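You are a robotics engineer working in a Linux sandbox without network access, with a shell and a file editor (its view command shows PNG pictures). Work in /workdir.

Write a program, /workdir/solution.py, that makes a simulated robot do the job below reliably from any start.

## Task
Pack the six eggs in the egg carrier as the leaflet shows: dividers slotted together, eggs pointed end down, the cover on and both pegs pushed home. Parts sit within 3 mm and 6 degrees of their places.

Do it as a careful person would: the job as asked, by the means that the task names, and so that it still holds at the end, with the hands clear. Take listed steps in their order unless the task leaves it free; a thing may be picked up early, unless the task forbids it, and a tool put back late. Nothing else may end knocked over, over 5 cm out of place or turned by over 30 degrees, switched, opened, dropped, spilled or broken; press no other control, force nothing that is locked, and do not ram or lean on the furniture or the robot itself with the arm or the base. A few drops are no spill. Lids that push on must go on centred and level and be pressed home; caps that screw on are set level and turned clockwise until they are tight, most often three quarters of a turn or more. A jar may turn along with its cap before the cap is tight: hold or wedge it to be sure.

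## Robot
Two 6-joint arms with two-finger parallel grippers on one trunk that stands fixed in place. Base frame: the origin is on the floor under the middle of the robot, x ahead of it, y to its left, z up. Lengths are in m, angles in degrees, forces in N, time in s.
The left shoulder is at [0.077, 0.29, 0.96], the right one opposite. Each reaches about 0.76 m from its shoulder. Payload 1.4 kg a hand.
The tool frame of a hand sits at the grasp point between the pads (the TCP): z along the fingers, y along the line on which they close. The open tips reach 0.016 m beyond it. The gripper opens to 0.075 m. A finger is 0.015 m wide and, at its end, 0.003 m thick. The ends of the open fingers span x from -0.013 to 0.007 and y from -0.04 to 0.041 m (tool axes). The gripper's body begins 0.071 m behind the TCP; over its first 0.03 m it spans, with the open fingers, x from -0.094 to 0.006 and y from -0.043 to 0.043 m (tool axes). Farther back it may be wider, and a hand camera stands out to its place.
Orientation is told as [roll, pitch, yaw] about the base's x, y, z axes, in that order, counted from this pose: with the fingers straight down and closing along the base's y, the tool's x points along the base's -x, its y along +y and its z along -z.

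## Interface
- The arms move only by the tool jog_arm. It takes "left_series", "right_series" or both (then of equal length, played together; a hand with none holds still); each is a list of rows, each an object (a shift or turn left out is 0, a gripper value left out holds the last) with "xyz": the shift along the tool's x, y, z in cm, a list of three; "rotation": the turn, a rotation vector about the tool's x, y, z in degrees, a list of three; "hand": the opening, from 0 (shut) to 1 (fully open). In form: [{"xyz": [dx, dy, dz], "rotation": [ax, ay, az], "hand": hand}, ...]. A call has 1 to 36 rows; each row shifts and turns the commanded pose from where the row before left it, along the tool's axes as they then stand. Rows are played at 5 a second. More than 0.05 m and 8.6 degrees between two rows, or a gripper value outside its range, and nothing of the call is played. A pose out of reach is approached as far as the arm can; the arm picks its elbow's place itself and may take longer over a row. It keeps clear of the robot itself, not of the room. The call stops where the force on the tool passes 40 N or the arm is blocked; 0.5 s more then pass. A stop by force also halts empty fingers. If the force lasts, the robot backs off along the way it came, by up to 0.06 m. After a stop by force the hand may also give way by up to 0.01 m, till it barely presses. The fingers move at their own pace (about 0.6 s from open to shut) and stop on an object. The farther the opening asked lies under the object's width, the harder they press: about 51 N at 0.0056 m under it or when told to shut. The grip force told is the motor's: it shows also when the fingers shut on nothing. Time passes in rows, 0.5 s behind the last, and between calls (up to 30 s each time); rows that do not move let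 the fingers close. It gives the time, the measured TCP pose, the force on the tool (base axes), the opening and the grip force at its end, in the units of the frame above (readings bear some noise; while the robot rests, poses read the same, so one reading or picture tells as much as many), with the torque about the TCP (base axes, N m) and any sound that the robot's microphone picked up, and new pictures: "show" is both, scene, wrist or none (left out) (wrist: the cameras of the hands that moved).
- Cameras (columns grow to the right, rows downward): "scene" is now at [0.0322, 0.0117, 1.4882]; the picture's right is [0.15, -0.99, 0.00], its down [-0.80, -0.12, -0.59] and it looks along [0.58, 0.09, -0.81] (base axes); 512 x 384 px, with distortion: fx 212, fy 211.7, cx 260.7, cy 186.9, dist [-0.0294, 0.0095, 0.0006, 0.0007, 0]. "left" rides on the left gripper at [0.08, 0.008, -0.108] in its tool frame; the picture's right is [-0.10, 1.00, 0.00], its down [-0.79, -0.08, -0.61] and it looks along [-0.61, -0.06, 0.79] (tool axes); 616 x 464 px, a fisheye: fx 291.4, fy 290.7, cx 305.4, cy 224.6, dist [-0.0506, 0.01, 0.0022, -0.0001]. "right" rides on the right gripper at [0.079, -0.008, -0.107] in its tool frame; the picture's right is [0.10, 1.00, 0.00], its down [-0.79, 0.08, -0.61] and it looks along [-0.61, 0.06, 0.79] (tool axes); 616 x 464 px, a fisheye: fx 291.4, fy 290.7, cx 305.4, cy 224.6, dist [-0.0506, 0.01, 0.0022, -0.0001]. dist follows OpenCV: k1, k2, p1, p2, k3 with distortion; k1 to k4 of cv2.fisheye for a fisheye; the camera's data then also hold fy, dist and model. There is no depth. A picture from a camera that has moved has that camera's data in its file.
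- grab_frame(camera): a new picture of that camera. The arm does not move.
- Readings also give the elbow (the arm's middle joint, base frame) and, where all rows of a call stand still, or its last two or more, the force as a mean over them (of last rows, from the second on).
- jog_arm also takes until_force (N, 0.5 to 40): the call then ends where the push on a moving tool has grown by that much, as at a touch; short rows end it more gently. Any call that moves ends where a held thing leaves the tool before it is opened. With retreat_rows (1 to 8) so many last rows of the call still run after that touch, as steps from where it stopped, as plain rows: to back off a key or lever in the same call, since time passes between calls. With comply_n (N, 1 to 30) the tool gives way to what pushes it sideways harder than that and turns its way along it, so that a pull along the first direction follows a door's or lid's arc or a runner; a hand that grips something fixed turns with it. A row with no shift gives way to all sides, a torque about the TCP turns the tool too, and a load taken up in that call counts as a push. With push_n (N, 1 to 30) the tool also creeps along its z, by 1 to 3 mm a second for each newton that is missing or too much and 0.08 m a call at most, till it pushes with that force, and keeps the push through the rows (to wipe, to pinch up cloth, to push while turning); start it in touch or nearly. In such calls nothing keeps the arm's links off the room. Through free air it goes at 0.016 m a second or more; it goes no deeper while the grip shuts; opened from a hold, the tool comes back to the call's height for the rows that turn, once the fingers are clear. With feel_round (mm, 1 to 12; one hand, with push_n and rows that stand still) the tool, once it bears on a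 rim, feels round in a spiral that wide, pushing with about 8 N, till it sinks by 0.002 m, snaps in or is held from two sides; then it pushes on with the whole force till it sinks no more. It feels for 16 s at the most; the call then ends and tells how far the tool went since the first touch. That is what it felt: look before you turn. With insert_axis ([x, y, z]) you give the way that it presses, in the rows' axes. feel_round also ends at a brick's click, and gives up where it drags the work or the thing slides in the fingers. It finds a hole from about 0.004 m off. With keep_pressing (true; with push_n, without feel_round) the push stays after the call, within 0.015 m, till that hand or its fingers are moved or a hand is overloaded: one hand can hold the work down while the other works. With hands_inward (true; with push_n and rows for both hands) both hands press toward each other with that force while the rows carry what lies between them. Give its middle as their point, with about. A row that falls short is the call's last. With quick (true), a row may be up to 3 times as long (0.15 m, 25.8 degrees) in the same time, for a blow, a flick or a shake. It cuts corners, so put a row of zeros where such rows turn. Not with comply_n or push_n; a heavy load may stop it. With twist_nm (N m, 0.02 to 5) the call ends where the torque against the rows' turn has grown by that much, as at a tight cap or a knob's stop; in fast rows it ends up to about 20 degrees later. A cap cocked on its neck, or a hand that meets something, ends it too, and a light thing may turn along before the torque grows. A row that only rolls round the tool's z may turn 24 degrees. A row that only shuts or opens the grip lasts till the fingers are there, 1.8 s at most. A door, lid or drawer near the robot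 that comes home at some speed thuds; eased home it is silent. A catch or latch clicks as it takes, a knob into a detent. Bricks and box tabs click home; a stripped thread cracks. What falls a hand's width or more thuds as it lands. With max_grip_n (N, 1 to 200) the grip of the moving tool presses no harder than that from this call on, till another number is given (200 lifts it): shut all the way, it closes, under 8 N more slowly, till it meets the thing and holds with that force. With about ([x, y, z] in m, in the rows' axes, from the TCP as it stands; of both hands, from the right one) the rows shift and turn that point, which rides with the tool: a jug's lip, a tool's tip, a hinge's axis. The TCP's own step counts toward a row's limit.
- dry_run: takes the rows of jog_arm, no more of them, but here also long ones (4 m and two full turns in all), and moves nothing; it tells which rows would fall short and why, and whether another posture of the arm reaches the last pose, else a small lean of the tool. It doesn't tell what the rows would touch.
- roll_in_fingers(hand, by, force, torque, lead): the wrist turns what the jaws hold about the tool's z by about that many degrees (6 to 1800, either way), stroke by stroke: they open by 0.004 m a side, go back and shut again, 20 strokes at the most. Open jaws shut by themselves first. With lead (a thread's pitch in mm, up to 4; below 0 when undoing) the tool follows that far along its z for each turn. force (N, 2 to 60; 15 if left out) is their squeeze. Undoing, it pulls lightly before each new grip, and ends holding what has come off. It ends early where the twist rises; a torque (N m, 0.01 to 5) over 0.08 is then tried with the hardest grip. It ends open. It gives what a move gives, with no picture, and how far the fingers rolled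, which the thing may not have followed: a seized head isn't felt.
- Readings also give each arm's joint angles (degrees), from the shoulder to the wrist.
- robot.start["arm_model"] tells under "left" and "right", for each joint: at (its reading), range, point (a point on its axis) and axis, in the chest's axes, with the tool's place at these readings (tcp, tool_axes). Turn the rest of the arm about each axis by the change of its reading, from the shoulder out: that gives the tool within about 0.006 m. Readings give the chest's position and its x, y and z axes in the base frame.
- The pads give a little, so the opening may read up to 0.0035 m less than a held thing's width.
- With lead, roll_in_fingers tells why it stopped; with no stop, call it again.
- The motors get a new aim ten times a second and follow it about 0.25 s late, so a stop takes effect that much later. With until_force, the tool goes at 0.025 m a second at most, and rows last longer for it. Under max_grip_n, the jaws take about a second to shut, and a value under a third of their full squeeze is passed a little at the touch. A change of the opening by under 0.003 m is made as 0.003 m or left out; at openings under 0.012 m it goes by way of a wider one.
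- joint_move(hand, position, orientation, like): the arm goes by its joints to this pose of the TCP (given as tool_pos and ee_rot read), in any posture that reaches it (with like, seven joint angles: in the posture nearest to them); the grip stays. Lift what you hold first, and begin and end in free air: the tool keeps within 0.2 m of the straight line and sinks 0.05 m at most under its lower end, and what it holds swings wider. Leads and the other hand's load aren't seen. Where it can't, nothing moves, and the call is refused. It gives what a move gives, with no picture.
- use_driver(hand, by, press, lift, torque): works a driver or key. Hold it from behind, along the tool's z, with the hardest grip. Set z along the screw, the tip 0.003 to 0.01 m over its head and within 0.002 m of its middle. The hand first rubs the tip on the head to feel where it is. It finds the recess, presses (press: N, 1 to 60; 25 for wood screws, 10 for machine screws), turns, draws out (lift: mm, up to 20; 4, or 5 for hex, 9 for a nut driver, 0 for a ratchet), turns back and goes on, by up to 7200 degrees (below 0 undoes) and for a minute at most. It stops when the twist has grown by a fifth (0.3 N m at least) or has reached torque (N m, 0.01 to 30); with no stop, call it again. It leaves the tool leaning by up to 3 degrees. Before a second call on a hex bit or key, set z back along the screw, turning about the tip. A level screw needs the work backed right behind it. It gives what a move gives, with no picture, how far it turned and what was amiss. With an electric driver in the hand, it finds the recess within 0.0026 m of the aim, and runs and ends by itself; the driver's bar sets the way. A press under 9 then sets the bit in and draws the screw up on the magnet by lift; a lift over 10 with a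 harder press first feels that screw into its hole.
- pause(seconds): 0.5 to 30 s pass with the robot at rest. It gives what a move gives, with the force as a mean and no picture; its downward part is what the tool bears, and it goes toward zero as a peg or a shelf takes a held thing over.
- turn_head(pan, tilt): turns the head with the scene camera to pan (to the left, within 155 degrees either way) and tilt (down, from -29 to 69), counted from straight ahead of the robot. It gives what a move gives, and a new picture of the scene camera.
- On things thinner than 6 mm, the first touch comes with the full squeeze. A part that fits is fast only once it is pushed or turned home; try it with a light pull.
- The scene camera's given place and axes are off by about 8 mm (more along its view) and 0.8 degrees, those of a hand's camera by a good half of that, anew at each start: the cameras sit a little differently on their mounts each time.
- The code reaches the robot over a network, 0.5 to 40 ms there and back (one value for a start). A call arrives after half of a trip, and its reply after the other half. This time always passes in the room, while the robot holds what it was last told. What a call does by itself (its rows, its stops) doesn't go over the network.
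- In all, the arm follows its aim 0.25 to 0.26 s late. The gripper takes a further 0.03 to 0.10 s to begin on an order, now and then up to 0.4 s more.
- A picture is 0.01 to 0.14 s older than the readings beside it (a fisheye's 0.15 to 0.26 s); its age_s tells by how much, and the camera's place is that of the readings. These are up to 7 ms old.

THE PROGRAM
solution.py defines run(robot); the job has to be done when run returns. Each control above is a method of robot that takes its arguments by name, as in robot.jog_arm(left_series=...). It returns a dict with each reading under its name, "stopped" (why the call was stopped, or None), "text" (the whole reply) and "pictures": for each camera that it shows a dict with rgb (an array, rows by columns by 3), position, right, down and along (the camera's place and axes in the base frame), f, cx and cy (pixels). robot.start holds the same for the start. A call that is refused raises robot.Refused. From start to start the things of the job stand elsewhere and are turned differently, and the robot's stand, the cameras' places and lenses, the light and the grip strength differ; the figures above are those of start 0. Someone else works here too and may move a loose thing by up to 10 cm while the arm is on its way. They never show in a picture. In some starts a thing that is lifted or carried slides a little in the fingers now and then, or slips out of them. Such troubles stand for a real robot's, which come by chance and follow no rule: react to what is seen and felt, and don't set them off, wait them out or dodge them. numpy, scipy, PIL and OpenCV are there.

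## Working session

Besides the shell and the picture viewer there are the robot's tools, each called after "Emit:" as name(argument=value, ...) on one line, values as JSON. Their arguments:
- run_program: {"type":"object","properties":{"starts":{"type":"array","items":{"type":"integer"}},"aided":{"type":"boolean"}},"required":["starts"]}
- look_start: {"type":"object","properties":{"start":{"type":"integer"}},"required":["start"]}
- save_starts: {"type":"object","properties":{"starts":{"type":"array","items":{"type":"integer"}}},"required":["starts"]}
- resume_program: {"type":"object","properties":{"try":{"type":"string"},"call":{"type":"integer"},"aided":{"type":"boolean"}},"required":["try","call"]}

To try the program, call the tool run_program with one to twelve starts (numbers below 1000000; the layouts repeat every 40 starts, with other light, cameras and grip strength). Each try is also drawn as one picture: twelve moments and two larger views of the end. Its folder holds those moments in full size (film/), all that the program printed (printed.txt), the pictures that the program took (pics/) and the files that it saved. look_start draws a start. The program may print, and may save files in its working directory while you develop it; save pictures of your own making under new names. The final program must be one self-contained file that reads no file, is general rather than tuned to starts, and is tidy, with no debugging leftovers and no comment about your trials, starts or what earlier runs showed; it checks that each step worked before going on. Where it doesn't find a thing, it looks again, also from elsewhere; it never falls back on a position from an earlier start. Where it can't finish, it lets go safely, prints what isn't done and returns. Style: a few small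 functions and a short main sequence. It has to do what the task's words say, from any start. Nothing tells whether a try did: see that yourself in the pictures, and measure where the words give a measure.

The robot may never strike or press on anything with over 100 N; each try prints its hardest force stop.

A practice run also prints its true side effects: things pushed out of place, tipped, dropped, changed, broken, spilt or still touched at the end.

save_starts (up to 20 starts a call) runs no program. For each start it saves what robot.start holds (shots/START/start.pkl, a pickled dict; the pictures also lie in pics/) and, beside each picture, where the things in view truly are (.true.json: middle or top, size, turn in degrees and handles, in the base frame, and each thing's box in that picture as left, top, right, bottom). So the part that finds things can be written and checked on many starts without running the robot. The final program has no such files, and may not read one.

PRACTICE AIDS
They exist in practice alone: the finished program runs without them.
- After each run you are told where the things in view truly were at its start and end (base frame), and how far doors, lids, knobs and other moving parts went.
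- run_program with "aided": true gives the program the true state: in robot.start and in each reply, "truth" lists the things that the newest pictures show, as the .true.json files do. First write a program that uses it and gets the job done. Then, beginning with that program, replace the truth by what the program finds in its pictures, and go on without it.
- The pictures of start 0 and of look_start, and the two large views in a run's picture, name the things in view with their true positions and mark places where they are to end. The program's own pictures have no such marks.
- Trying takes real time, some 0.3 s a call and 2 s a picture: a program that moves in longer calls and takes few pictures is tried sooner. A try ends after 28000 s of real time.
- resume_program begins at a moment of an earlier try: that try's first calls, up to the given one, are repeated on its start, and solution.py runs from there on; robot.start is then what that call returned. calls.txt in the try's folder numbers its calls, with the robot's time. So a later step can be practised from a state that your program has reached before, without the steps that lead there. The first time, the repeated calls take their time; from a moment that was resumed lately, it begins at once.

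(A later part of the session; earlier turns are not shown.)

```bash
cd /workdir; wc -l src/*.py; ls dev; cat src/10_geometry.py src/20_shapes.py
```

```text
  122 src/10_geometry.py
  222 src/20_shapes.py
  314 src/30_vision.py
  118 src/40_arm.py
  141 src/50_cell.py
  154 src/60_survey.py
  261 src/70_handling.py
  278 src/80_steps.py
   77 src/90_main.py
 1687 total
__pycache__
a1.py
a2.py
a3.py
a4.py
a5.py
an1.py
an2.py
an3.py
an4.py
an5.py
an6.py
an7.py
an8.py
an9.py
b1.py
ba.py
ba2.py
ba3.py
ba4.py
ba5.py
ba6.py
c1.py
c2.py
car22.pkl
col.py
col_hyst.py
col_survey.py
cols.pkl
dbg.py
deck.py
dv.py
e1.py
ev.py
ex.py
fin.py
g1.py
g2.py
g3.py
g4.py
h1.py
harness.py
j1.py
job.py
job_div.py
job_full.py
job_grip.py
job_main.py
job_reach.py
k1.py
k2.py
kin.py
ld.py
lg.sh
lib.py
meas1.py
meas2.py
meas3.py
meas4.py
meas5.py
meas6.py
mk.sh
mont.py
o27.pkl
p1.py
pg.py
pg2.py
plot.py
queue.json
rd.py
rec.py
rect.py
rel.py
s1.py
s2.py
s3.py
src_033
sub.py
sysid.py
sysid2.py
t1.py
t2.py
t3.py
t4.py
t5.py
t6.py
t7.py
t8.py
t9.py
tr.py
truth.py
vis.py
w1.py
"""Packs six eggs in the egg carrier: dividers, eggs, cover, pegs.

Lengths are in mm and angles in degrees. A pose is a 4 x 4 matrix in the base frame.
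"""
from itertools import product

import cv2
import numpy as np
from scipy.optimize import least_squares
from scipy.spatial.transform import Rotation

TABLE, TABLE_EDGE = 740.0, 180.0        # the height of the table top, and the least x of its front edge


class Failed(Exception):
    """A step that could not be done."""


# ---------------------------------------------------------------- poses

def shift(x=0.0, y=0.0, z=0.0):
    """Pose(s) shifted by x, y, z."""
    offset = np.stack(np.broadcast_arrays(x, y, z), -1)
    pose = np.tile(np.eye(4), offset.shape[:-1] + (1, 1))
    pose[..., :3, 3] = offset
    return pose


def turn(axis, angle):
    """Pose(s) turned about the axis "x", "y" or "z"."""
    i, j = {"x": (1, 2), "y": (2, 0), "z": (0, 1)}[axis]
    angle = np.radians(angle)
    pose = np.tile(np.eye(4), angle.shape + (1, 1))
    pose[..., i, i] = pose[..., j, j] = np.cos(angle)
    pose[..., j, i], pose[..., i, j] = np.sin(angle), -np.sin(angle)
    return pose


def to_pose(step):
    """Pose of a shift and a rotation vector."""
    pose = shift(*step[:3])
    pose[:3, :3] = Rotation.from_rotvec(step[3:], degrees=True).as_matrix()
    return pose


def to_step(pose):
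    """Shift and rotation vector of a pose."""
    return np.r_[pose[:3, 3], Rotation.from_matrix(pose[:3, :3]).as_rotvec(degrees=True)]


def nudged(pose, step):
    """The pose shifted and turned in place by a step that is given in base axes."""
    result = to_pose(np.r_[0, 0, 0, step[3:]]) @ pose
    result[:3, 3] = pose[:3, 3] + step[:3]
    return result


def between(a, b):
    """The step(s) that nudge pose(s) a into pose(s) b."""
    turned = Rotation.from_matrix((b @ inv(a))[..., :3, :3]).as_rotvec(degrees=True)
    return np.concatenate([b[..., :3, 3] - a[..., :3, 3], turned], -1)


def apply(pose, points):
    """Points carried by pose(s)."""
    return points @ np.swapaxes(pose[..., :3, :3], -1, -2) + pose[..., None, :3, 3]


def heading(pose):
    return np.degrees(np.arctan2(pose[..., 1, 0], pose[..., 0, 0]))


def flat(x, y, yaw=0.0, height=0.0):
    """Pose(s) lying level on the table."""
    return shift(x, y, TABLE + height) @ turn("z", yaw)


inv, norm = np.linalg.inv, np.linalg.norm
DOWN = turn("y", 180.0)


def aimed(yaw, pitch, roll=0.0):
    """Tool orientation(s): fingers down, the camera behind them seen along the yaw, then pitched forward."""
    return turn("z", yaw) @ turn("y", -np.asarray(pitch)) @ turn("x", roll) @ DOWN


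# ---------------------------------------------------------------- kinematics

UPPER_ARM, FOREARM, WRIST, TOOL = 264.0, (245.0, 60.0), 74.0, shift(44.0, 0.0, 166.5)


def links(root, q):
    """Poses of the elbow, the wrist and the tool for joints q = (pan, shoulder, elbow, pitch, roll, spin)."""
    pan, shoulder, elbow, pitch, roll, spin = np.moveaxis(q, -1, 0)
    a = shift(*root) @ turn("z", pan) @ shift(20.0) @ turn("y", shoulder) @ shift(z=UPPER_ARM)
    b = a @ turn("y", elbow - 90) @ shift(FOREARM[0], 0.0, FOREARM[1])
    c = b @ turn("y", pitch - 90) @ shift(z=-WRIST) @ turn("x", roll) @ turn("z", spin) @ DOWN @ TOOL
    return a, b, c


def forward(root, q):
    return links(root, q)[2]


def inverse(root, tool):
    """Joints for tool pose(s), and the reach that is left (below 0: too far, the arm stops short)."""
    wrist = tool @ inv(DOWN @ TOOL)
    x, y, z = np.moveaxis(wrist[..., :3, 3] - root, -1, 0)
    pan = np.degrees(np.arctan2(y, x))
    local = turn("z", -pan) @ wrist
    lean = np.arctan2(local[..., 0, 2], local[..., 2, 2])
    roll = np.arcsin(np.clip(-local[..., 1, 2], -1, 1))
    spin = np.arctan2(local[..., 1, 0], local[..., 1, 1])
    out, up = np.hypot(x, y) - 20 + WRIST * np.sin(lean), z + WRIST * np.cos(lean)
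    fore, crank = np.hypot(*FOREARM), np.arctan2(*FOREARM[::-1])
    spare = UPPER_ARM + fore - np.hypot(out, up)
    span = np.minimum(np.hypot(out, up), UPPER_ARM + fore - 2.5)
    bend = np.arccos(np.clip((span ** 2 - UPPER_ARM ** 2 - fore ** 2) / (2 * UPPER_ARM * fore), -1, 1))
    shoulder = np.arccos(np.clip(up / span, -1, 1)) - np.arctan2(fore * np.sin(bend), UPPER_ARM + fore * np.cos(bend))
    elbow = bend + crank
    angles = np.degrees([shoulder, elbow, lean + np.pi - shoulder - elbow, roll, spin])
    return np.stack([pan, *angles], -1), spare


# ---------------------------------------------------------------- shapes

# Mean and spread of (log red/green, log green/blue, log green), relative to the table top.
COLOURS = {
    "wood": ((0.125, 0.22, -0.3), (0.06, 0.095, 0.9)),
    "egg": ((0.29, 0.27, -0.4), (0.07, 0.10, 0.7)),
    "red": ((0.75, 0.0, -1.0), (0.25, 0.20, 1.0)),
    "brown": ((0.27, 0.04, -1.0), (0.12, 0.11, 0.6)),
    "dark": ((0.05, -0.04, -1.1), (0.30, 0.14, 0.55)),
}


def along(line, spacing):
    """Evenly spaced points on a polyline, and its direction at each."""
    points, directions = [], []
    for a, b in zip(np.array(line[:-1], float), np.array(line[1:], float)):
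        count = max(1, round(norm(b - a) / spacing))
        points.append(a + (np.arange(count)[:, None] + 0.5) / count * (b - a))
        directions.append(np.tile((b - a) / norm(b - a), (count, 1)))
    return np.concatenate(points), np.concatenate(directions)


def mirrored(items, signs=((1, 1), (1, -1), (-1, 1), (-1, -1))):
    """Polylines or boxes (pairs of corners) together with their mirror images in x and y."""
    return [np.array(item, float) * (sx, sy, 1) for item in items for sx, sy in signs]


def circle(x, y, z, radius):
    return [(x + radius * np.cos(a), y + radius * np.sin(a), z) for a in np.linspace(0, 2 * np.pi, 21)]


def block(x, y, bottom, top):
    """The edges of one quarter of a centred box."""
    return [[(0, y, z), (x, y, z), (x, 0, z)] for z in (bottom, top)] + [[(x, y, bottom), (x, y, top)]]


class Shape:
    """A part's edges, and boxes that fill it. The origin is the middle of its underside."""

    rounding = 0.0

    def __init__(self, colour, lines, boxes, spacing=4.0, symmetry=180):
        self.colour, self.lines, self.symmetry = colour, lines, symmetry
        self.points, self.directions = map(np.concatenate, zip(*(along(line, spacing) for line in lines)))
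        self.boxes = np.unique(np.sort(np.array(boxes, float), axis=1), axis=0)
        self.middle = (self.points.min(0) + self.points.max(0)) / 2
        self.radius = norm(self.points[:, :2], axis=1).max()

    def edges(self, eye):
        return self.points, self.directions


class EggShape:
    """An egg standing on its pointed end; its only edge is its outline."""

    colour, symmetry, rounding, radius, middle = "egg", 0, 21.5, 21.5, np.array([0.0, 0.0, 29.0])
    boxes = np.array([[(0.0, 0.0, 23.0), (0.0, 0.0, 34.5)]])

    def __init__(self):
        polar, around = np.arccos(np.linspace(-0.999, 0.999, 3000)), np.arange(3000) * np.pi * (3 - 5 ** 0.5)
        self.points = self.surface(polar, around)
        normals = np.cross(self.surface(polar, around + 1e-4) - self.points,
                           self.surface(polar + 1e-4, around) - self.points)
        self.normals = normals / norm(normals, axis=1, keepdims=True)

    @staticmethod
    def surface(polar, around):
        radius = 21.45 * np.sin(polar) ** 0.87 * (1 - 0.08 * np.cos(polar))
        return np.stack([radius * np.cos(around), radius * np.sin(around), 28 * (1 - np.cos(polar))], -1)

    def edges(self, eye):
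        rays = (self.points - eye) / norm(self.points - eye, axis=1, keepdims=True)
        grazing = np.abs((rays * self.normals).sum(1)) < 0.03
        return self.points[grazing], np.cross(self.normals[grazing], rays[grazing])


class PegShape(Shape):
    """A peg with its tip along x. The head's edges are rounded, so where they show depends on the eye."""

    centre, half, fillet = np.array([-16.0, 0.0, 10.0]), np.array([9.0, 7.0, 10.0]), 2.2

    def __init__(self):
        (x, y, z), inset = self.half - self.fillet, self.half - 0.3 * self.fillet
        shank = [[(-7, 6.1, height), (18, 6.1, height), (25, 3.5, height), (25, 0, height)] for height in (0, 7)]
        lines = [line + self.centre for line in mirrored(block(x, y, -z, z))] + mirrored(shank, ((1, 1), (1, -1)))
        boxes = [(self.centre - inset, self.centre + inset), ((-8, -6, 0), (18, 6, 7)), ((18, -3.5, 0), (25, 3.5, 7))]
        super().__init__("red", lines, boxes, 2.0, 360)

    def edges(self, eye):
        outward = np.sign(self.points - self.centre) * (1 - np.abs(self.directions)) / 2 ** 0.5
        grazing = np.cross(self.directions, self.points - eye)
        grazing /= norm(grazing, axis=1, keepdims=True)
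        lean = (grazing * outward).sum(1, keepdims=True)
        bulge = np.where(np.abs(lean) > 0.707, grazing * np.sign(lean), outward)
        return self.points + self.fillet * bulge * (self.points[:, :1] < -7), self.directions


def divider_shape(half):
    ends = [[(half, 1.5, z), (half, 1.5, 23.5 - z)] for z in (1.5, 3)]
    return Shape("dark", mirrored(block(half, 1.5, 0, 23.5) + ends), [((-half, -1.5, 0), (half, 1.5, 23.5))])


def rack_shape(slots):
    """The rack with dividers standing in the given slots."""
    lines = mirrored(block(44.4, 71.7, 0, 7.4)) + [circle(0, y, 8, 3) for y in (-66, 66)]
    boxes = [((-44.4, -71.7, 0), (44.4, 71.7, 7.4))]
    for y, side in product((-50, 0, 50), (-1, 1)):
        lines += [[(-44.4, y + side * edge, 16.9), (44.4, y + side * edge, 16.9)] for edge in (3.6, 6.6)]
        boxes += [((-44.4, y + side * 3.6, 0), (44.4, y + side * 6.6, 16.9))]
    for shape, place in slots:
        lines += [apply(place, line) for line in shape.lines]
        boxes += list(apply(place, shape.boxes))
    return Shape("dark", lines, boxes, symmetry=360)


EGG_SEAT = 6.0          # the height of an egg's tip in a cup
EGG_PIVOT = 21.8        # the point over its tip that an egg turns about when it leans in a cup
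SLOT_PLAY = 11.0        # how far a divider can lean in the rack
TRAY_TO_WALL = 350.0    # the side wall stands that far to the right of the tray
CUPS = [(x, y) for x in (-62, 0, 62) for y in (-31, 31)]
CARRIER = Shape(
    "wood",
    mirrored([[(0, 69.2, 44), (102.4, 69.2, 44), (102.4, 14, 44)], [(0, 69.2, 0), (102.4, 69.2, 0), (102.4, 0, 0)],
              [(102.4, 69.2, 0), (102.4, 69.2, 44)], [(38, 62.1, 44), (93.1, 62.1, 44), (93.1, 14, 44)],
              [(38, 62, 20), (93, 62, 20), (93, 8, 20)]] + [[(0, 62.1, z), (24, 62.1, z)] for z in (20, 44)]
             + [[(x, 14, 44), (x, 14, 96), (x, 9, 102), (x, 0, 102)] for x in (93, 103)]
             + [[(x, 0, 77.3), (x, 7, 77.3), (x, 7, 88.4), (x, 0, 88.4)] for x in (93, 103)])
    + [circle(x, y, 20, 17.5) for x, y in CUPS],
    mirrored([((-102.4, -69.2, 0), (102.4, 69.2, 20)), ((-102.4, 62, 0), (102.4, 69.2, 44)),
              ((93, -69.2, 0), (102.4, 69.2, 44)), ((93, -14, 44), (103, 14, 77.3)), ((93, 7, 44), (103, 14, 96)),
              ((93, -9, 88.4), (103, 9, 102))]))
COVER = Shape(
    "wood",
    mirrored(block(126, 70, 27, 34) + block(44.3, 8, 34, 55.5)
             + [[(91.5, 0, 34), (91.5, 15.5, 34), (104.5, 15.5, 34), (104.5, 0, 34)],
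                [(0, 70, 0), (103, 70, 0), (103, 70, 27)]]),
    mirrored([((-126, -70, 27), (126, 70, 34)), ((-44.3, -8, 34), (44.3, 8, 55.5)), ((-103, 62, 0), (103, 70, 27))]))
TRAY = Shape("brown", mirrored(block(110, 70, 0, 15)), [((-110, -70, 0), (110, 70, 15))])
DECK = Shape("dark", mirrored(block(163, 400, 700, 864)), [((-163, -400, 700), (163, 400, 864))])
EGG, PEG, LONG, SHORT = EggShape(), PegShape(), divider_shape(92), divider_shape(61)
RACK_SLOTS = [(LONG, shift(0, -50, 8)), (SHORT, shift(0, 0, 8)), (SHORT, shift(0, 50, 8))]
RACK, FULL_RACK = rack_shape([]), rack_shape(RACK_SLOTS)

# Where the parts belong, relative to the carrier.
DIVIDER_SEATS = [shift(z=20.0), shift(31, 0, 20) @ turn("z", 90.0), shift(-31, 0, 20) @ turn("z", 90.0)]
EGG_SEATS = [shift(x, y, EGG_SEAT) for x, y in CUPS]
COVER_SEAT = shift(z=44.0)
PEG_SEATS = [shift(96, 0, 78) @ turn("z", 180.0), shift(-96, 0, 78)]

# With the cover on, the carrier is told by the cover's edges.
COVERED = Shape("wood", [apply(COVER_SEAT, line) for line in COVER.lines],
                [*CARRIER.boxes, *apply(COVER_SEAT, COVER.boxes), ((-93, -62.5, 20), (93, 62.5, 71))])

# A finger's outer front edge and inner rear edge in the tool frame, with y counted from its pad.
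FINGER_FRONT = [(6, 3.1, 14.5), (6, 5.4, 2), (6, 7.6, -11), (6, 14.7, -28), (6, 21.4, -44)]
FINGER_REAR = [(-7.1, 0.3, 14.5), (-15.4, 0.2, 5), (-24.6, 0.6, -5), (-33.6, 1.3, -15), (-42.7, 1.9, -25)]


def finger_surface(sections):
    """Points on a stretch of finger whose cross sections are given as (z, x of the rear edge, thickness)."""
    rings = [[(6, 0, z), (6, thick, z), (rear, thick, z), (rear, 0, z)]
             for z, rear, thick in [sections[0], *along(sections, 7.5)[0]]]
    return np.concatenate([np.r_[ring, along(ring[1:3], 9)[0], along(ring[2:], 9)[0]] for ring in rings])


BLADE = finger_surface([(15.6, -8.5, 3), (14.5, -8.5, 3.1), (2, -18.2, 5.4), (-11, -30, 7.6), (-28, -45.5, 14.7)])
HEEL = finger_surface([(-28, -46, 15.5), (-36, -55, 20), (-43, -70, 23), (-47.5, -93, 28), (-70, -93, 28)])


def finger(points, width, sign):
    return (np.asarray(points, float) + (0, width / 2, 0)) * (1, sign, 1)


def fingers(width):
    return [finger(part, width, sign) for part in (BLADE, HEEL) for sign in (1, -1)]


class Thing:
    """A part. It stands on the table, or moves with its bearer: a hand or another part."""

    def __init__(self, name, shape, pose, bearer=None):
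        self.name, self.shape, self.bearer, self.local = name, shape, bearer, pose
        self.original, self.seated, self.origin = self, False, None

    @property
    def pose(self):
        return self.local if self.bearer is None else self.bearer.pose @ self.local

    @pose.setter
    def pose(self, pose):
        self.local = pose if self.bearer is None else inv(self.bearer.pose) @ pose

    def ride(self, bearer):
        pose, self.bearer = self.pose, bearer
        self.pose = pose

    def copy(self, move=np.eye(4)):
        """A stand-in to try out another pose with."""
        twin = Thing(self.name, self.shape, move @ self.pose)
        twin.original = self.original
        return twin

    @property
    def middle(self):
        return apply(self.pose, self.shape.middle[None])[0]

    def distance(self, points):
        """How far each point is from the part."""
        local = apply(inv(self.pose), points)[..., None, :]
        outside = np.maximum(self.shape.boxes[:, 0] - local, local - self.shape.boxes[:, 1])
        return (norm(np.maximum(outside, 0), axis=-1) + np.minimum(outside.max(-1), 0)).min(-1) - self.shape.rounding

    def hides(self, points, eye):
        """Which points cannot be seen from the eye for this part."""
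        local, eye = apply(inv(self.pose), points)[:, None], apply(inv(self.pose), eye[None])
        grow = 0.95 * self.shape.rounding - 0.2
        near = (self.shape.boxes[:, 0] - grow - local) / (eye - local + 1e-9)
        far = (self.shape.boxes[:, 1] + grow - local) / (eye - local + 1e-9)
        enter, leave = np.minimum(near, far).max(2), np.maximum(near, far).min(2)
        return ((enter < leave) & (leave > 0) & (enter < 1)).any(1)
```

```bash
cd /workdir; cat src/30_vision.py src/40_arm.py
```

```text
# ---------------------------------------------------------------- vision

class View:
    """A picture of a hand's camera, with the arm's readings at that moment."""

    def __init__(self, arm, picture, other=None):
        self.arm, self.joints, self.width = arm, arm.joints, arm.width
        self.rgb = cv2.GaussianBlur(picture["rgb"].astype(np.float32), (0, 0), 0.7)
        self.focal, self.centre = np.array([picture["f"], picture["fy"]]), np.array([picture["cx"], picture["cy"]])
        self.lens, self.other = picture["dist"], other and (other, other.joints, other.width)
        self.refresh()

    def refresh(self):
        """Takes up the arm's present calibration, and masks the grippers out."""
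        self.pose, self.maps = self.arm.tool_at(self.joints) @ self.arm.mount, {}
        free = np.zeros(self.rgb.shape[:2], np.uint8)
        cv2.circle(free, tuple(self.centre.astype(int).tolist()), 292, 1, -1)
        free[345:] = 0
        for arm, joints, width in filter(None, [(self.arm, self.joints, self.width), self.other]):
            for part in fingers(width) + ([] if arm is self.arm else HOUSINGS):
                points = apply(arm.tool_at(joints), part)
                if apply(inv(self.pose), points)[:, 2].min() > 5:
                    cv2.fillConvexPoly(free, cv2.convexHull(self.project(points).round().astype(np.int32)), 0)
        self.free = cv2.erode(free, np.ones((7, 7), np.uint8), borderValue=0)

    @property
    def eye(self):
        return self.pose[:3, 3]

    def project(self, points):
        local = (points - self.eye) @ self.pose[:3, :3]
        off = np.hypot(local[..., 0], local[..., 1]) + 1e-9
        angle = np.minimum(np.arctan2(off, local[..., 2]), 1.6)
        bent = angle * np.polyval([*self.lens[::-1], 1.0], angle ** 2)
        return self.centre + self.focal * local[..., :2] * (bent / off)[..., None]

    @staticmethod
    def at(image, pixels):
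        """Nearest pixel values; the image may be a stack whose layer is the third coordinate."""
        u = np.clip(pixels[..., 0] + 0.5, 0, image.shape[-1] - 1).astype(int)
        v = np.clip(pixels[..., 1] + 0.5, 0, image.shape[-2] - 1).astype(int)
        return image[v, u] if image.ndim == 2 else image[pixels[..., 2].astype(int), v, u]

    def colour(self, name):
        """How well each pixel matches a colour, from 0 to 1. Glaring pixels may be redder than they look."""
        if name not in self.maps:
            mean, spread = COLOURS[name]
            off = (tint(cv2.blur(self.rgb, (2, 2))) - tint(self.arm.white) - mean) / spread
            off[(self.rgb[..., 0] > 236) & (off[..., 0] < 0) & (name == "wood"), 0] = 0
            self.maps[name] = np.exp(-0.5 * (off ** 2).sum(2) ** 2 / 4).astype(np.float32) * self.free
        return self.maps[name]

    def nearness(self):
        """For each of twelve directions, how near each pixel is to an edge that runs that way."""
        if "edges" not in self.maps:
            gx, gy = (cv2.Sobel(self.rgb / self.arm.white, cv2.CV_32F, i, 1 - i) / 8 for i in (1, 0))
            xx, xy, yy = (gx * gx).sum(2), (gx * gy).sum(2), (gy * gy).sum(2)
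            angle, size = np.arctan2(2 * xy, xx - yy) / 2, np.sqrt((xx + yy + np.hypot(xx - yy, 2 * xy)) / 2)
            parts = [(2000 * size * f(angle)).astype(np.int16) for f in (np.cos, np.sin)]
            edges = (cv2.Canny(*parts, 45, 80, L2gradient=True) > 0) & (self.free > 0)
            layers = [~(edges & (np.abs(np.sin(angle - k * np.pi / 12)) < 0.3)) for k in range(12)]
            distance = np.array([cv2.distanceTransform(m.astype(np.uint8), cv2.DIST_L2, 3) for m in layers])
            self.maps["edges"] = 1 / (1 + np.minimum(distance, 50) ** 2 / 5)
        return self.maps["edges"]

    def normals(self, points, directions):
        run = self.project(points + 0.1 * directions) - self.project(points)
        return run[:, ::-1] * (-1, 1) / (norm(run, axis=1, keepdims=True) + 1e-9)

    def find_edges(self, pixels, normals, window, dark_to_light=False):
        """The distance along each normal to the likeliest edge within the window; nan where there is none."""
        steps = np.arange(-window - 1, window + 1.01, 0.5)
        grid = pixels[:, None] + steps[:, None] * normals[:, None]
        sideways = (normals[:, ::-1] * (-1, 1))[:, None]
        profile = sum(cv2.remap(self.rgb, (grid + k * sideways).astype(np.float32), None, cv2.INTER_LINEAR)
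                      for k in (-1.2, 0, 1.2)) / (3 * self.arm.white)
        rise = profile[:, 2:] - profile[:, :-2]
        slope = rise.mean(2) if dark_to_light else norm(rise, axis=2)
        strength = slope / (profile[:, 2:] + profile[:, :-2]).mean(2) if dark_to_light else np.minimum(slope, 0.2)
        peak = (slope[:, 1:-1] >= slope[:, 2:]) & (slope[:, 1:-1] > slope[:, :-2])
        merit = peak * strength[:, 1:-1] * np.exp(-(steps[2:-2] / window) ** 2 * (0.5 if dark_to_light else 1))
        rows, best = np.arange(len(pixels)), merit.argmax(1) + 1
        before, top, after = slope[rows, best - 1], slope[rows, best], slope[rows, best + 1]
        offset = steps[best + 1] + 0.25 * (before - after) / np.minimum(before - 2 * top + after, -1e-6)
        return np.where((merit.max(1) > 0) & (strength[rows, best] > 0.035), offset, np.nan)

    def share(self, thing):
        """How much of a thing lies in the picture and is not behind a gripper."""
        return self.at(self.free, self.project(apply(thing.pose, thing.shape.points))).mean()

    def outline(self, thing, others=(), masked=True):
        """The points on a thing's edges that this view can see, and the edges' directions."""
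        points, directions = thing.shape.edges(apply(inv(thing.pose), self.eye[None])[0])
        points, directions = apply(thing.pose, points), directions @ thing.pose[:3, :3].T
        seen = self.at(self.free, self.project(points)) > 0 if masked else np.ones(len(points), bool)
        for body in ([] if thing.shape is EGG else [thing]) + [o for o in others if o is not thing.original]:
            seen[seen] = ~body.hides(points[seen], self.eye)
        return points[seen], directions[seen]

    def shows(self, thing, others=()):
        """How much of a thing's outline is in plain view."""
        return len(self.outline(thing, others)[0]) / (len(self.outline(thing, masked=False)[0]) + 1)

    def match(self, thing, moves, others=()):
        """A quick score for a thing's edges and colour after each of many small moves."""
        points, directions = self.outline(thing, others, masked=False)
        if len(points) < 8:
            return np.zeros(len(moves))
        some = np.linspace(0, len(points) - 1, min(len(points), 130)).astype(int)
        points, normals = points[some], self.normals(points[some], directions[some])
        layer = np.round(np.arctan2(normals[:, 1], normals[:, 0]) * 12 / np.pi) % 12
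        pixels = self.project(apply(moves, points))
        free = self.at(self.free, pixels)
        near = self.at(self.nearness(), np.dstack([pixels, np.broadcast_to(layer, free.shape)])) * free
        inside = self.project(apply(moves, 0.7 * points[::4] + 0.3 * thing.middle))
        colour = self.at(self.colour(thing.shape.colour), inside)
        return (near.sum(1) + 2 * colour.sum(1)) / (free.sum(1) + 0.25 * len(points))

    def agreement(self, thing, others=()):
        """How much of a thing's outline and colour this view shows where it should be, from 0 to 1."""
        points, directions = self.outline(thing, others)
        if len(points) < 15:
            return 0.0
        hits = np.abs(self.find_edges(self.project(points), self.normals(points, directions), 2)) < 1.1
        inside = self.project(0.7 * points + 0.3 * thing.middle)
        colour = self.at(self.colour(thing.shape.colour), inside).sum() / (self.at(self.free, inside).sum() + 3)
        return hits.sum() / (len(points) + 5) * min(1.0, (0.3 if thing.shape.radius < 100 else 0.6) + 1.4 * colour)


def tint(rgb):
    red, green, blue = np.moveaxis(np.log(rgb + 8), -1, 0)
    return np.stack([red - green, green - blue, green], -1)


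def fit(views, freedom, others=()):
    """Moves things and views till the things' edges match the pictures.

    freedom maps each of them that may move to a frame, and to how far it may shift and turn in that frame.
    """
    bodies = list(freedom)
    starts = [body.pose for body in bodies]
    stiffness = np.concatenate([freedom[body][1] for body in bodies]) ** -2.0
    moves = np.zeros(6 * len(bodies))
    for window in (5, 4, 3, 3, 2, 2):
        slopes, offsets = [np.zeros((0, len(moves)))], [np.zeros(0)]
        for view, thing in product(views, [body for body in bodies if isinstance(body, Thing)]):
            points, directions = view.outline(thing, others)
            if len(points) == 0:
                continue
            pixels, normals = view.project(points), view.normals(points, directions)
            offset = view.find_edges(pixels, normals, window)
            pull = np.stack([((view.project(points + 0.1 * e) - pixels) * normals).sum(1) * 10 for e in np.eye(3)], 1)
            slope = np.zeros((len(points), len(bodies), 6))
            for body, sign in ((thing, 1), (view, -1)):
                if body in freedom:
                    frame = freedom[body][0]
                    lever, force = apply(inv(frame), points), sign * pull @ frame[:3, :3]
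                    slope[:, bodies.index(body)] = np.c_[force, np.radians(np.cross(lever, force))]
            slopes.append(slope.reshape(len(points), -1)[np.isfinite(offset)])
            offsets.append(offset[np.isfinite(offset)])
        slope, offset, step = np.concatenate(slopes), np.concatenate(offsets), np.zeros(len(moves))
        for scale in (window, window / 2, window / 4, window / 4):
            weighted = slope.T * 0.7 / (1 + ((offset - slope @ step) / scale) ** 2)
            step = np.linalg.solve(weighted @ slope + np.diag(stiffness), weighted @ offset - stiffness * moves)
        moves += step
        for body, start, move in zip(bodies, starts, moves.reshape(-1, 6)):
            frame = freedom[body][0]
            body.pose = frame @ to_pose(move) @ inv(frame) @ start


def search(view, thing, frame, reach, angle, others=()):
    """The likeliest poses of a thing that is shifted by up to reach and turned by up to angle in the frame's plane."""
    step = max(2.2 * norm(thing.middle - view.eye) / view.focal[0], reach / 16)
    grid = np.mgrid[-reach:reach + step / 2:step, -reach:reach + step / 2:step].reshape(2, -1).T
    moves = shift(*(grid[norm(grid, axis=1) <= reach + step] @ frame[:3, :2].T).T)
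    count = int(np.radians(angle) * thing.shape.radius / step / 1.3 + 0.5)
    found = []
    for turned in np.linspace(-angle, angle, 2 * count + 1) if count else [0.0]:
        trial = thing.copy(frame @ turn("z", turned) @ inv(frame))
        score = view.match(trial, moves, others) * (1 - 0.03 * norm(moves[:, :3, 3], axis=1) / reach)
        found.append((score.max(), moves[score.argmax()] @ trial.pose))
    scores = np.array([0] + [score for score, _ in found] + [0])
    peaks = [found[i] for i in np.flatnonzero((scores[1:-1] >= scores[:-2]) & (scores[1:-1] > scores[2:]))]
    return [pose for _, pose in sorted(peaks, key=lambda peak: -peak[0])[:3]]


def shake(view, thing, slack, others=()):
    """Improves a rough pose by trying many small changes of its distance, place and tilt."""
    random = np.random.default_rng(0)
    for scale in (1, 1, 0.7, 0.5, 0.3):
        ray = (thing.middle - view.eye) / norm(thing.middle - view.eye)
        draws = random.normal(size=(1500, 7)) * scale * (np.arange(1500) > 0)[:, None]
        moves = shift(*(thing.middle + 3 * draws[:, :3] + 1.5 * slack[0] * draws[:, 6:] * ray).T)
        moves[:, :3, :3] = Rotation.from_rotvec(0.8 * slack[1] * draws[:, 3:6], degrees=True).as_matrix()
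        moves = moves @ shift(*-thing.middle)
        thing.pose = moves[view.match(thing, moves, others).argmax()] @ thing.pose


def locate(view, thing, reach, angle, others=(), slack=(1.5, 0.4), frame=None):
    """Sets a thing's pose to where the view shows it, and returns how well that agrees.

    It is sought in the frame's plane (its own, if none is given), which it may leave by the slack (mm, degrees).
    """
    start = thing.pose
    best = (0.0, start)
    angle = min(angle, thing.shape.symmetry / 2) if frame is None else angle
    spread = np.array([4, 4, slack[0], slack[1], slack[1], 4 if angle else slack[1]])
    for pose in search(view, thing, start if frame is None else frame, reach, angle, others):
        thing.pose = pose
        if slack[0] > 5:
            shake(view, thing, slack, others)
        fit([view], {thing: (thing.pose if frame is None else frame, spread)}, others)
        best = max(best, (view.agreement(thing, others), thing.pose), key=lambda option: option[0])
        if best[0] > 0.9:
            break
    thing.pose = best[1]
    return best[0]


def spots(views, shape, size):
    """Places on the table that stand out by a shape's colour over about that size, the best first."""
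    x, y = np.mgrid[100:860:3.0, -680:760:3.0]
    places = np.stack([x, y, np.full_like(x, TABLE + shape.middle[2])], -1)
    total, weight = 0, 0.05
    for view in views:
        pixels, nearness = view.project(places), (300 / norm(places - view.eye, axis=-1)) ** 2
        total = total + view.at(view.colour(shape.colour), pixels) * nearness
        weight = weight + view.at(view.free, pixels) * nearness
    score, around = (cv2.GaussianBlur(total / weight, (0, 0), size / k) for k in (12, 4))
    score = (score - around) * ((x > TABLE_EDGE) & (x < 800 - shape.radius) & (np.abs(y - 40) < 640))
    peaks = (score == cv2.dilate(score, np.ones((int(size / 4) * 2 + 1,) * 2))) & (score > 0.07)
    return places[peaks][np.argsort(-score[peaks])][:, :2]


# ---------------------------------------------------------------- calibration

NEAR_BODY = np.array([0.0, 11.0, 94.0, 74.0, 0.0, 0.0])
OFFSET_SPREAD = np.array([0.7, 0.7, 1.2, 2.5, 2.0, 2.5] * 2 + [2.5] * 6)


def measure_table_colour(views):
    """The colour of the table top: the commonest among the lighter half of what lies on it."""
    x, y = np.mgrid[300:560:5.0, -400:500:5.0]
    samples = []
    for view in views:
        pixels = view.project(np.stack([x, y, np.full_like(x, TABLE)], -1))
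        u, v = pixels[view.at(view.free, pixels) > 0].round().astype(int).T
        samples.append(view.rgb[v, u])
    samples = np.concatenate(samples)
    samples = samples[samples[:, 2] > np.percentile(samples[:, 2], 45)]
    return np.median(samples, 0).astype(np.float32)


def fit_mount(arm, views):
    """Finds how the camera sits on the hand from the fingers' outlines."""
    nominal, spread, move = arm.mount, np.array([4.4, 2.5, 4.7, 0.4, 0.4, 0.4]), np.zeros(6)

    def project(view, move, points):
        view.pose = shift(*move[:3]) @ nominal @ to_pose(np.r_[0, 0, 0, move[3:]])
        return view.project(points)

    for window in (24, 20, 14, 10, 7, 5, 4, 3, 2, 2):
        matches = []
        for view, sign in product(views, (1, -1)):
            tip = [(6.2, 0.8, 15.6), (6.2, 2.2, 15.6)]
            lines = [(FINGER_FRONT, (0, sign, 0)), (tip, (0, 0, 1)), (FINGER_REAR, (0, -sign, 0))]
            for line, outward in lines[:3 if view.width > 35 else 2]:
                points, directions = along(finger(line, view.width, sign), 0.4 if line is tip else 2)
                pixels, normals = project(view, move, points), view.normals(points, directions)
                normals *= np.sign(((view.project(points + 0.1 * np.array(outward)) - pixels) * normals).sum(1))[:, None]
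                offset = view.find_edges(pixels, normals, window, dark_to_light=True)
                good = np.isfinite(offset)
                matches.append((view, points[good], (pixels + offset[:, None] * normals)[good], normals[good]))

        def misfit(move):
            errors = np.concatenate([((project(v, move, p) - seen) * n).sum(1) for v, p, seen, n in matches])
            return np.r_[np.sign(errors) * np.sqrt(np.log1p((4 * errors / window) ** 2)) / 2, move / spread]

        move = least_squares(misfit, move, max_nfev=8).x
    arm.mount = shift(*move[:3]) @ nominal @ to_pose(np.r_[0, 0, 0, move[3:]])


def fit_offsets(arms, things, sightings):
    """Finds the arms' offsets and roots and the things' poses from (view, thing, its pose as that camera saw it).

    Returns each sighting's misfit.
    """
    hand, part = np.array([(arms.index(view.arm), things.index(thing)) for view, thing, _ in sightings]).T
    joints, nominal = np.array([view.joints for view, _, _ in sightings]), np.array([arm.nominal for arm in arms])
    seen = np.array([view.arm.mount @ pose for view, _, pose in sightings])
    spread = np.repeat([1.3, 0.3], 3) * norm([pose[:3, 3] for _, _, pose in sightings], axis=1)[:, None] / 300

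    def unpack(x):
        """A root is shifted so that the tool is read about right when it is near the body."""
        offsets = x[:12].reshape(2, 6)
        moved = between(forward(np.zeros(3), NEAR_BODY), forward(np.zeros(3), NEAR_BODY + offsets))[:, :3]
        return offsets, nominal - moved + x[12:18].reshape(2, 3), flat(*x[18:].reshape(-1, 3).T)

    def misfits(x):
        offsets, roots, poses = unpack(x)
        return between(poses[part], forward(roots[hand].T, joints + offsets[hand]) @ seen) / spread

    x = guess = np.concatenate([np.zeros(18)] + [(*thing.pose[:2, 3], heading(thing.pose)) for thing in things])
    doubt = np.r_[OFFSET_SPREAD, np.full(3 * len(things), 100)]
    for loss in ("linear", "soft_l1"):
        x = least_squares(lambda x: np.r_[misfits(x).ravel(), (x - guess) / doubt], x, loss=loss, f_scale=2).x
    offsets, roots, poses = unpack(x)
    for i, arm in enumerate(arms):
        arm.offsets, arm.root = offsets[i], roots[i]
    for thing, pose in zip(things, poses):
        thing.pose = pose
    return norm(misfits(x), axis=1)


# ---------------------------------------------------------------- arms

def corners(low, high, counts):
    return np.array(list(product(*(np.linspace(a, b, n) for a, b, n in zip(low, high, counts)))))


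# The fingers' carriages, the gripper's body, the wrist behind it and the camera, in the tool frame.
HOUSINGS = [corners((-93, -30, -62), (6, 30, -62), (9, 6, 1)), corners((-94, -43, -101), (6, 43, -71), (5, 5, 2)),
            corners((-80, -36, -230), (-8, 36, -110), (2, 2, 4)), corners((58, -22, -126), (95, 22, -92), (3, 3, 3))]
LIMITS = np.array([(-140, -85, 6, -86, -80, -114), (140, 115, 172, 86, 80, 114)], float)


class Arm:
    """One arm. Its motors' readings plus the offsets, counted from its root, give the tool's true pose."""

    def __init__(self, robot, side):
        self.robot, self.side, g = robot, side, 1 if side == "left" else -1
        self.root = self.nominal = np.array([60.0, 300.0 * g, 960.0])
        self.rest = shift(260, 420 if side == "left" else -320, TABLE + 250) @ aimed(0, 10)
        self.offsets, self.lead, self.white = np.zeros(6), np.zeros(6), None
        self.held, self.narrowest, self.force = None, 0.0, 0.0
        self.mount = shift(80, 7.9 * g, -107.4)
        self.mount[:3, :3] = Rotation.from_matrix(
            [[-0.0976 * g, -0.7871, -0.6091], [0.9952, -0.0772 * g, -0.0598 * g], [0, -0.612, 0.7908]]).as_matrix()
        self.read(robot.start)
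        self.command = forward(self.nominal, self.joints)

    def read(self, reply):
        pose = shift(*np.array(reply[self.side + "_tool_pos"]) * 1000)
        pose[:3, :3] = Rotation.from_euler("xyz", reply[self.side + "_ee_rot"], degrees=True).as_matrix()
        self.joints = inverse(self.nominal, pose @ DOWN)[0]
        self.width = reply[self.side + "_width"] * 1000

    def tool_at(self, joints):
        return forward(self.root, joints + self.offsets)

    @property
    def pose(self):
        return self.tool_at(self.joints)

    def jog(self, rows, **options):
        for first in range(0, len(rows), 36):
            reply = self.robot.jog_arm(**{self.side + "_series": rows[first:first + 36]}, **options)
            self.read(reply)
            if reply["stopped"] or any("out of reach" in reading for reading in reply):
                self.command, self.lead = forward(self.nominal, self.joints), np.zeros(6)
                raise Failed(f"the {self.side} arm was stopped: {reply['stopped'] or 'it can go no farther'}")

    def play(self, tools, opening=None):
        """Takes the tool through the poses, one to a row; the opening is in mm."""
        rows = []
        for joints in inverse(self.root, np.array([nudged(tool, self.lead) for tool in tools]))[0]:
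            aim = forward(self.nominal, np.clip(joints - self.offsets, *LIMITS))
            way = between(self.command, aim)
            count = int(max(norm(way[:3]) / 45, norm(way[3:]) / 8)) + 1
            for _ in range(count):
                step = to_step(inv(self.command) @ nudged(self.command, way / count))
                self.command = nudged(self.command, way / count)
                rows.append({"xyz": (step[:3] / 10).tolist(), "rotation": step[3:].tolist()})
        if opening is not None:
            rows[0]["hand"] = opening / 75
        self.jog(rows)

    def slide(self, goal, step=5.0, within=0.8, tries=6, most=12.0):
        """Moves the tool straight to the goal, leading the soft joints by their error. Returns what is left of the way."""
        start, limit = self.pose, np.repeat([most, most / 6], 3)
        way = between(start, goal)
        count = int(max(norm(way[:3]), 2 * norm(way[3:])) / step) + 1
        for i in range(1, count + tries + 1):
            aim = nudged(start, way * min(i / count, 1))
            self.play([aim])
            error = between(self.pose, aim)
            if i >= count and norm(error * (1, 1, 0.7, 1, 1, 0.7)) < within:
                break
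            self.lead = np.clip(self.lead + 0.65 * error, -limit, limit)
        return norm(error[:3])

    def relax(self):
        """Stops pressing on whatever the tool touches."""
        self.lead = np.zeros(6)
        self.play([self.pose])

    def open(self, opening, bearer=None):
        """Opens the fingers; what they held stays with the bearer."""
        if self.held:
            self.held.ride(bearer)
        self.held = None
        self.jog([{"hand": opening / 75}, {}])

    def shut(self, force):
        self.force = force
        self.jog([{"hand": 0.0}, {}, {}, {}], max_grip_n=force)

    def hold(self, thing, narrowest):
        self.held, self.narrowest = thing, narrowest
        thing.ride(self)

    def has_dropped(self, force=None):
        """Shuts the fingers again on what they should hold, and tells whether they are empty."""
        if self.held:
            self.shut(force or self.force)
        return self.held is not None and self.width < 0.6 * self.narrowest

    def strain(self, tools):
        """What it costs to take up each tool pose; 1000 or more if it is out of reach."""
        joints, spare = inverse(self.root, tools)
        room = np.minimum(joints - self.offsets - LIMITS[0], LIMITS[1] - joints + self.offsets).min(-1)
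        return 45 / np.maximum(spare - 4, 0.01) + 14 / np.maximum(room - 1, 0.01)

    def spheres(self, tools):
        """Centres and radii of spheres that enclose the hand and the forearm."""
        elbow, wrist, _ = (link[..., None, :3, 3] for link in links(self.root, inverse(self.root, tools)[0]))
        forearm = elbow + (wrist - elbow) * np.array([0, 0.35, 0.7, 1])[:, None]
        hand = apply(tools, np.array([(-4, 0, 0), (-15, 25, -50), (-15, -25, -50), (-55, 0, -80), (-44, 0, -165),
                                      (75, 0, -115), (15, 0, -110)], float))
        return np.concatenate([hand, forearm], -2), np.array([32, 40, 40, 58, 55, 36, 35, 55, 50, 50, 55])
```

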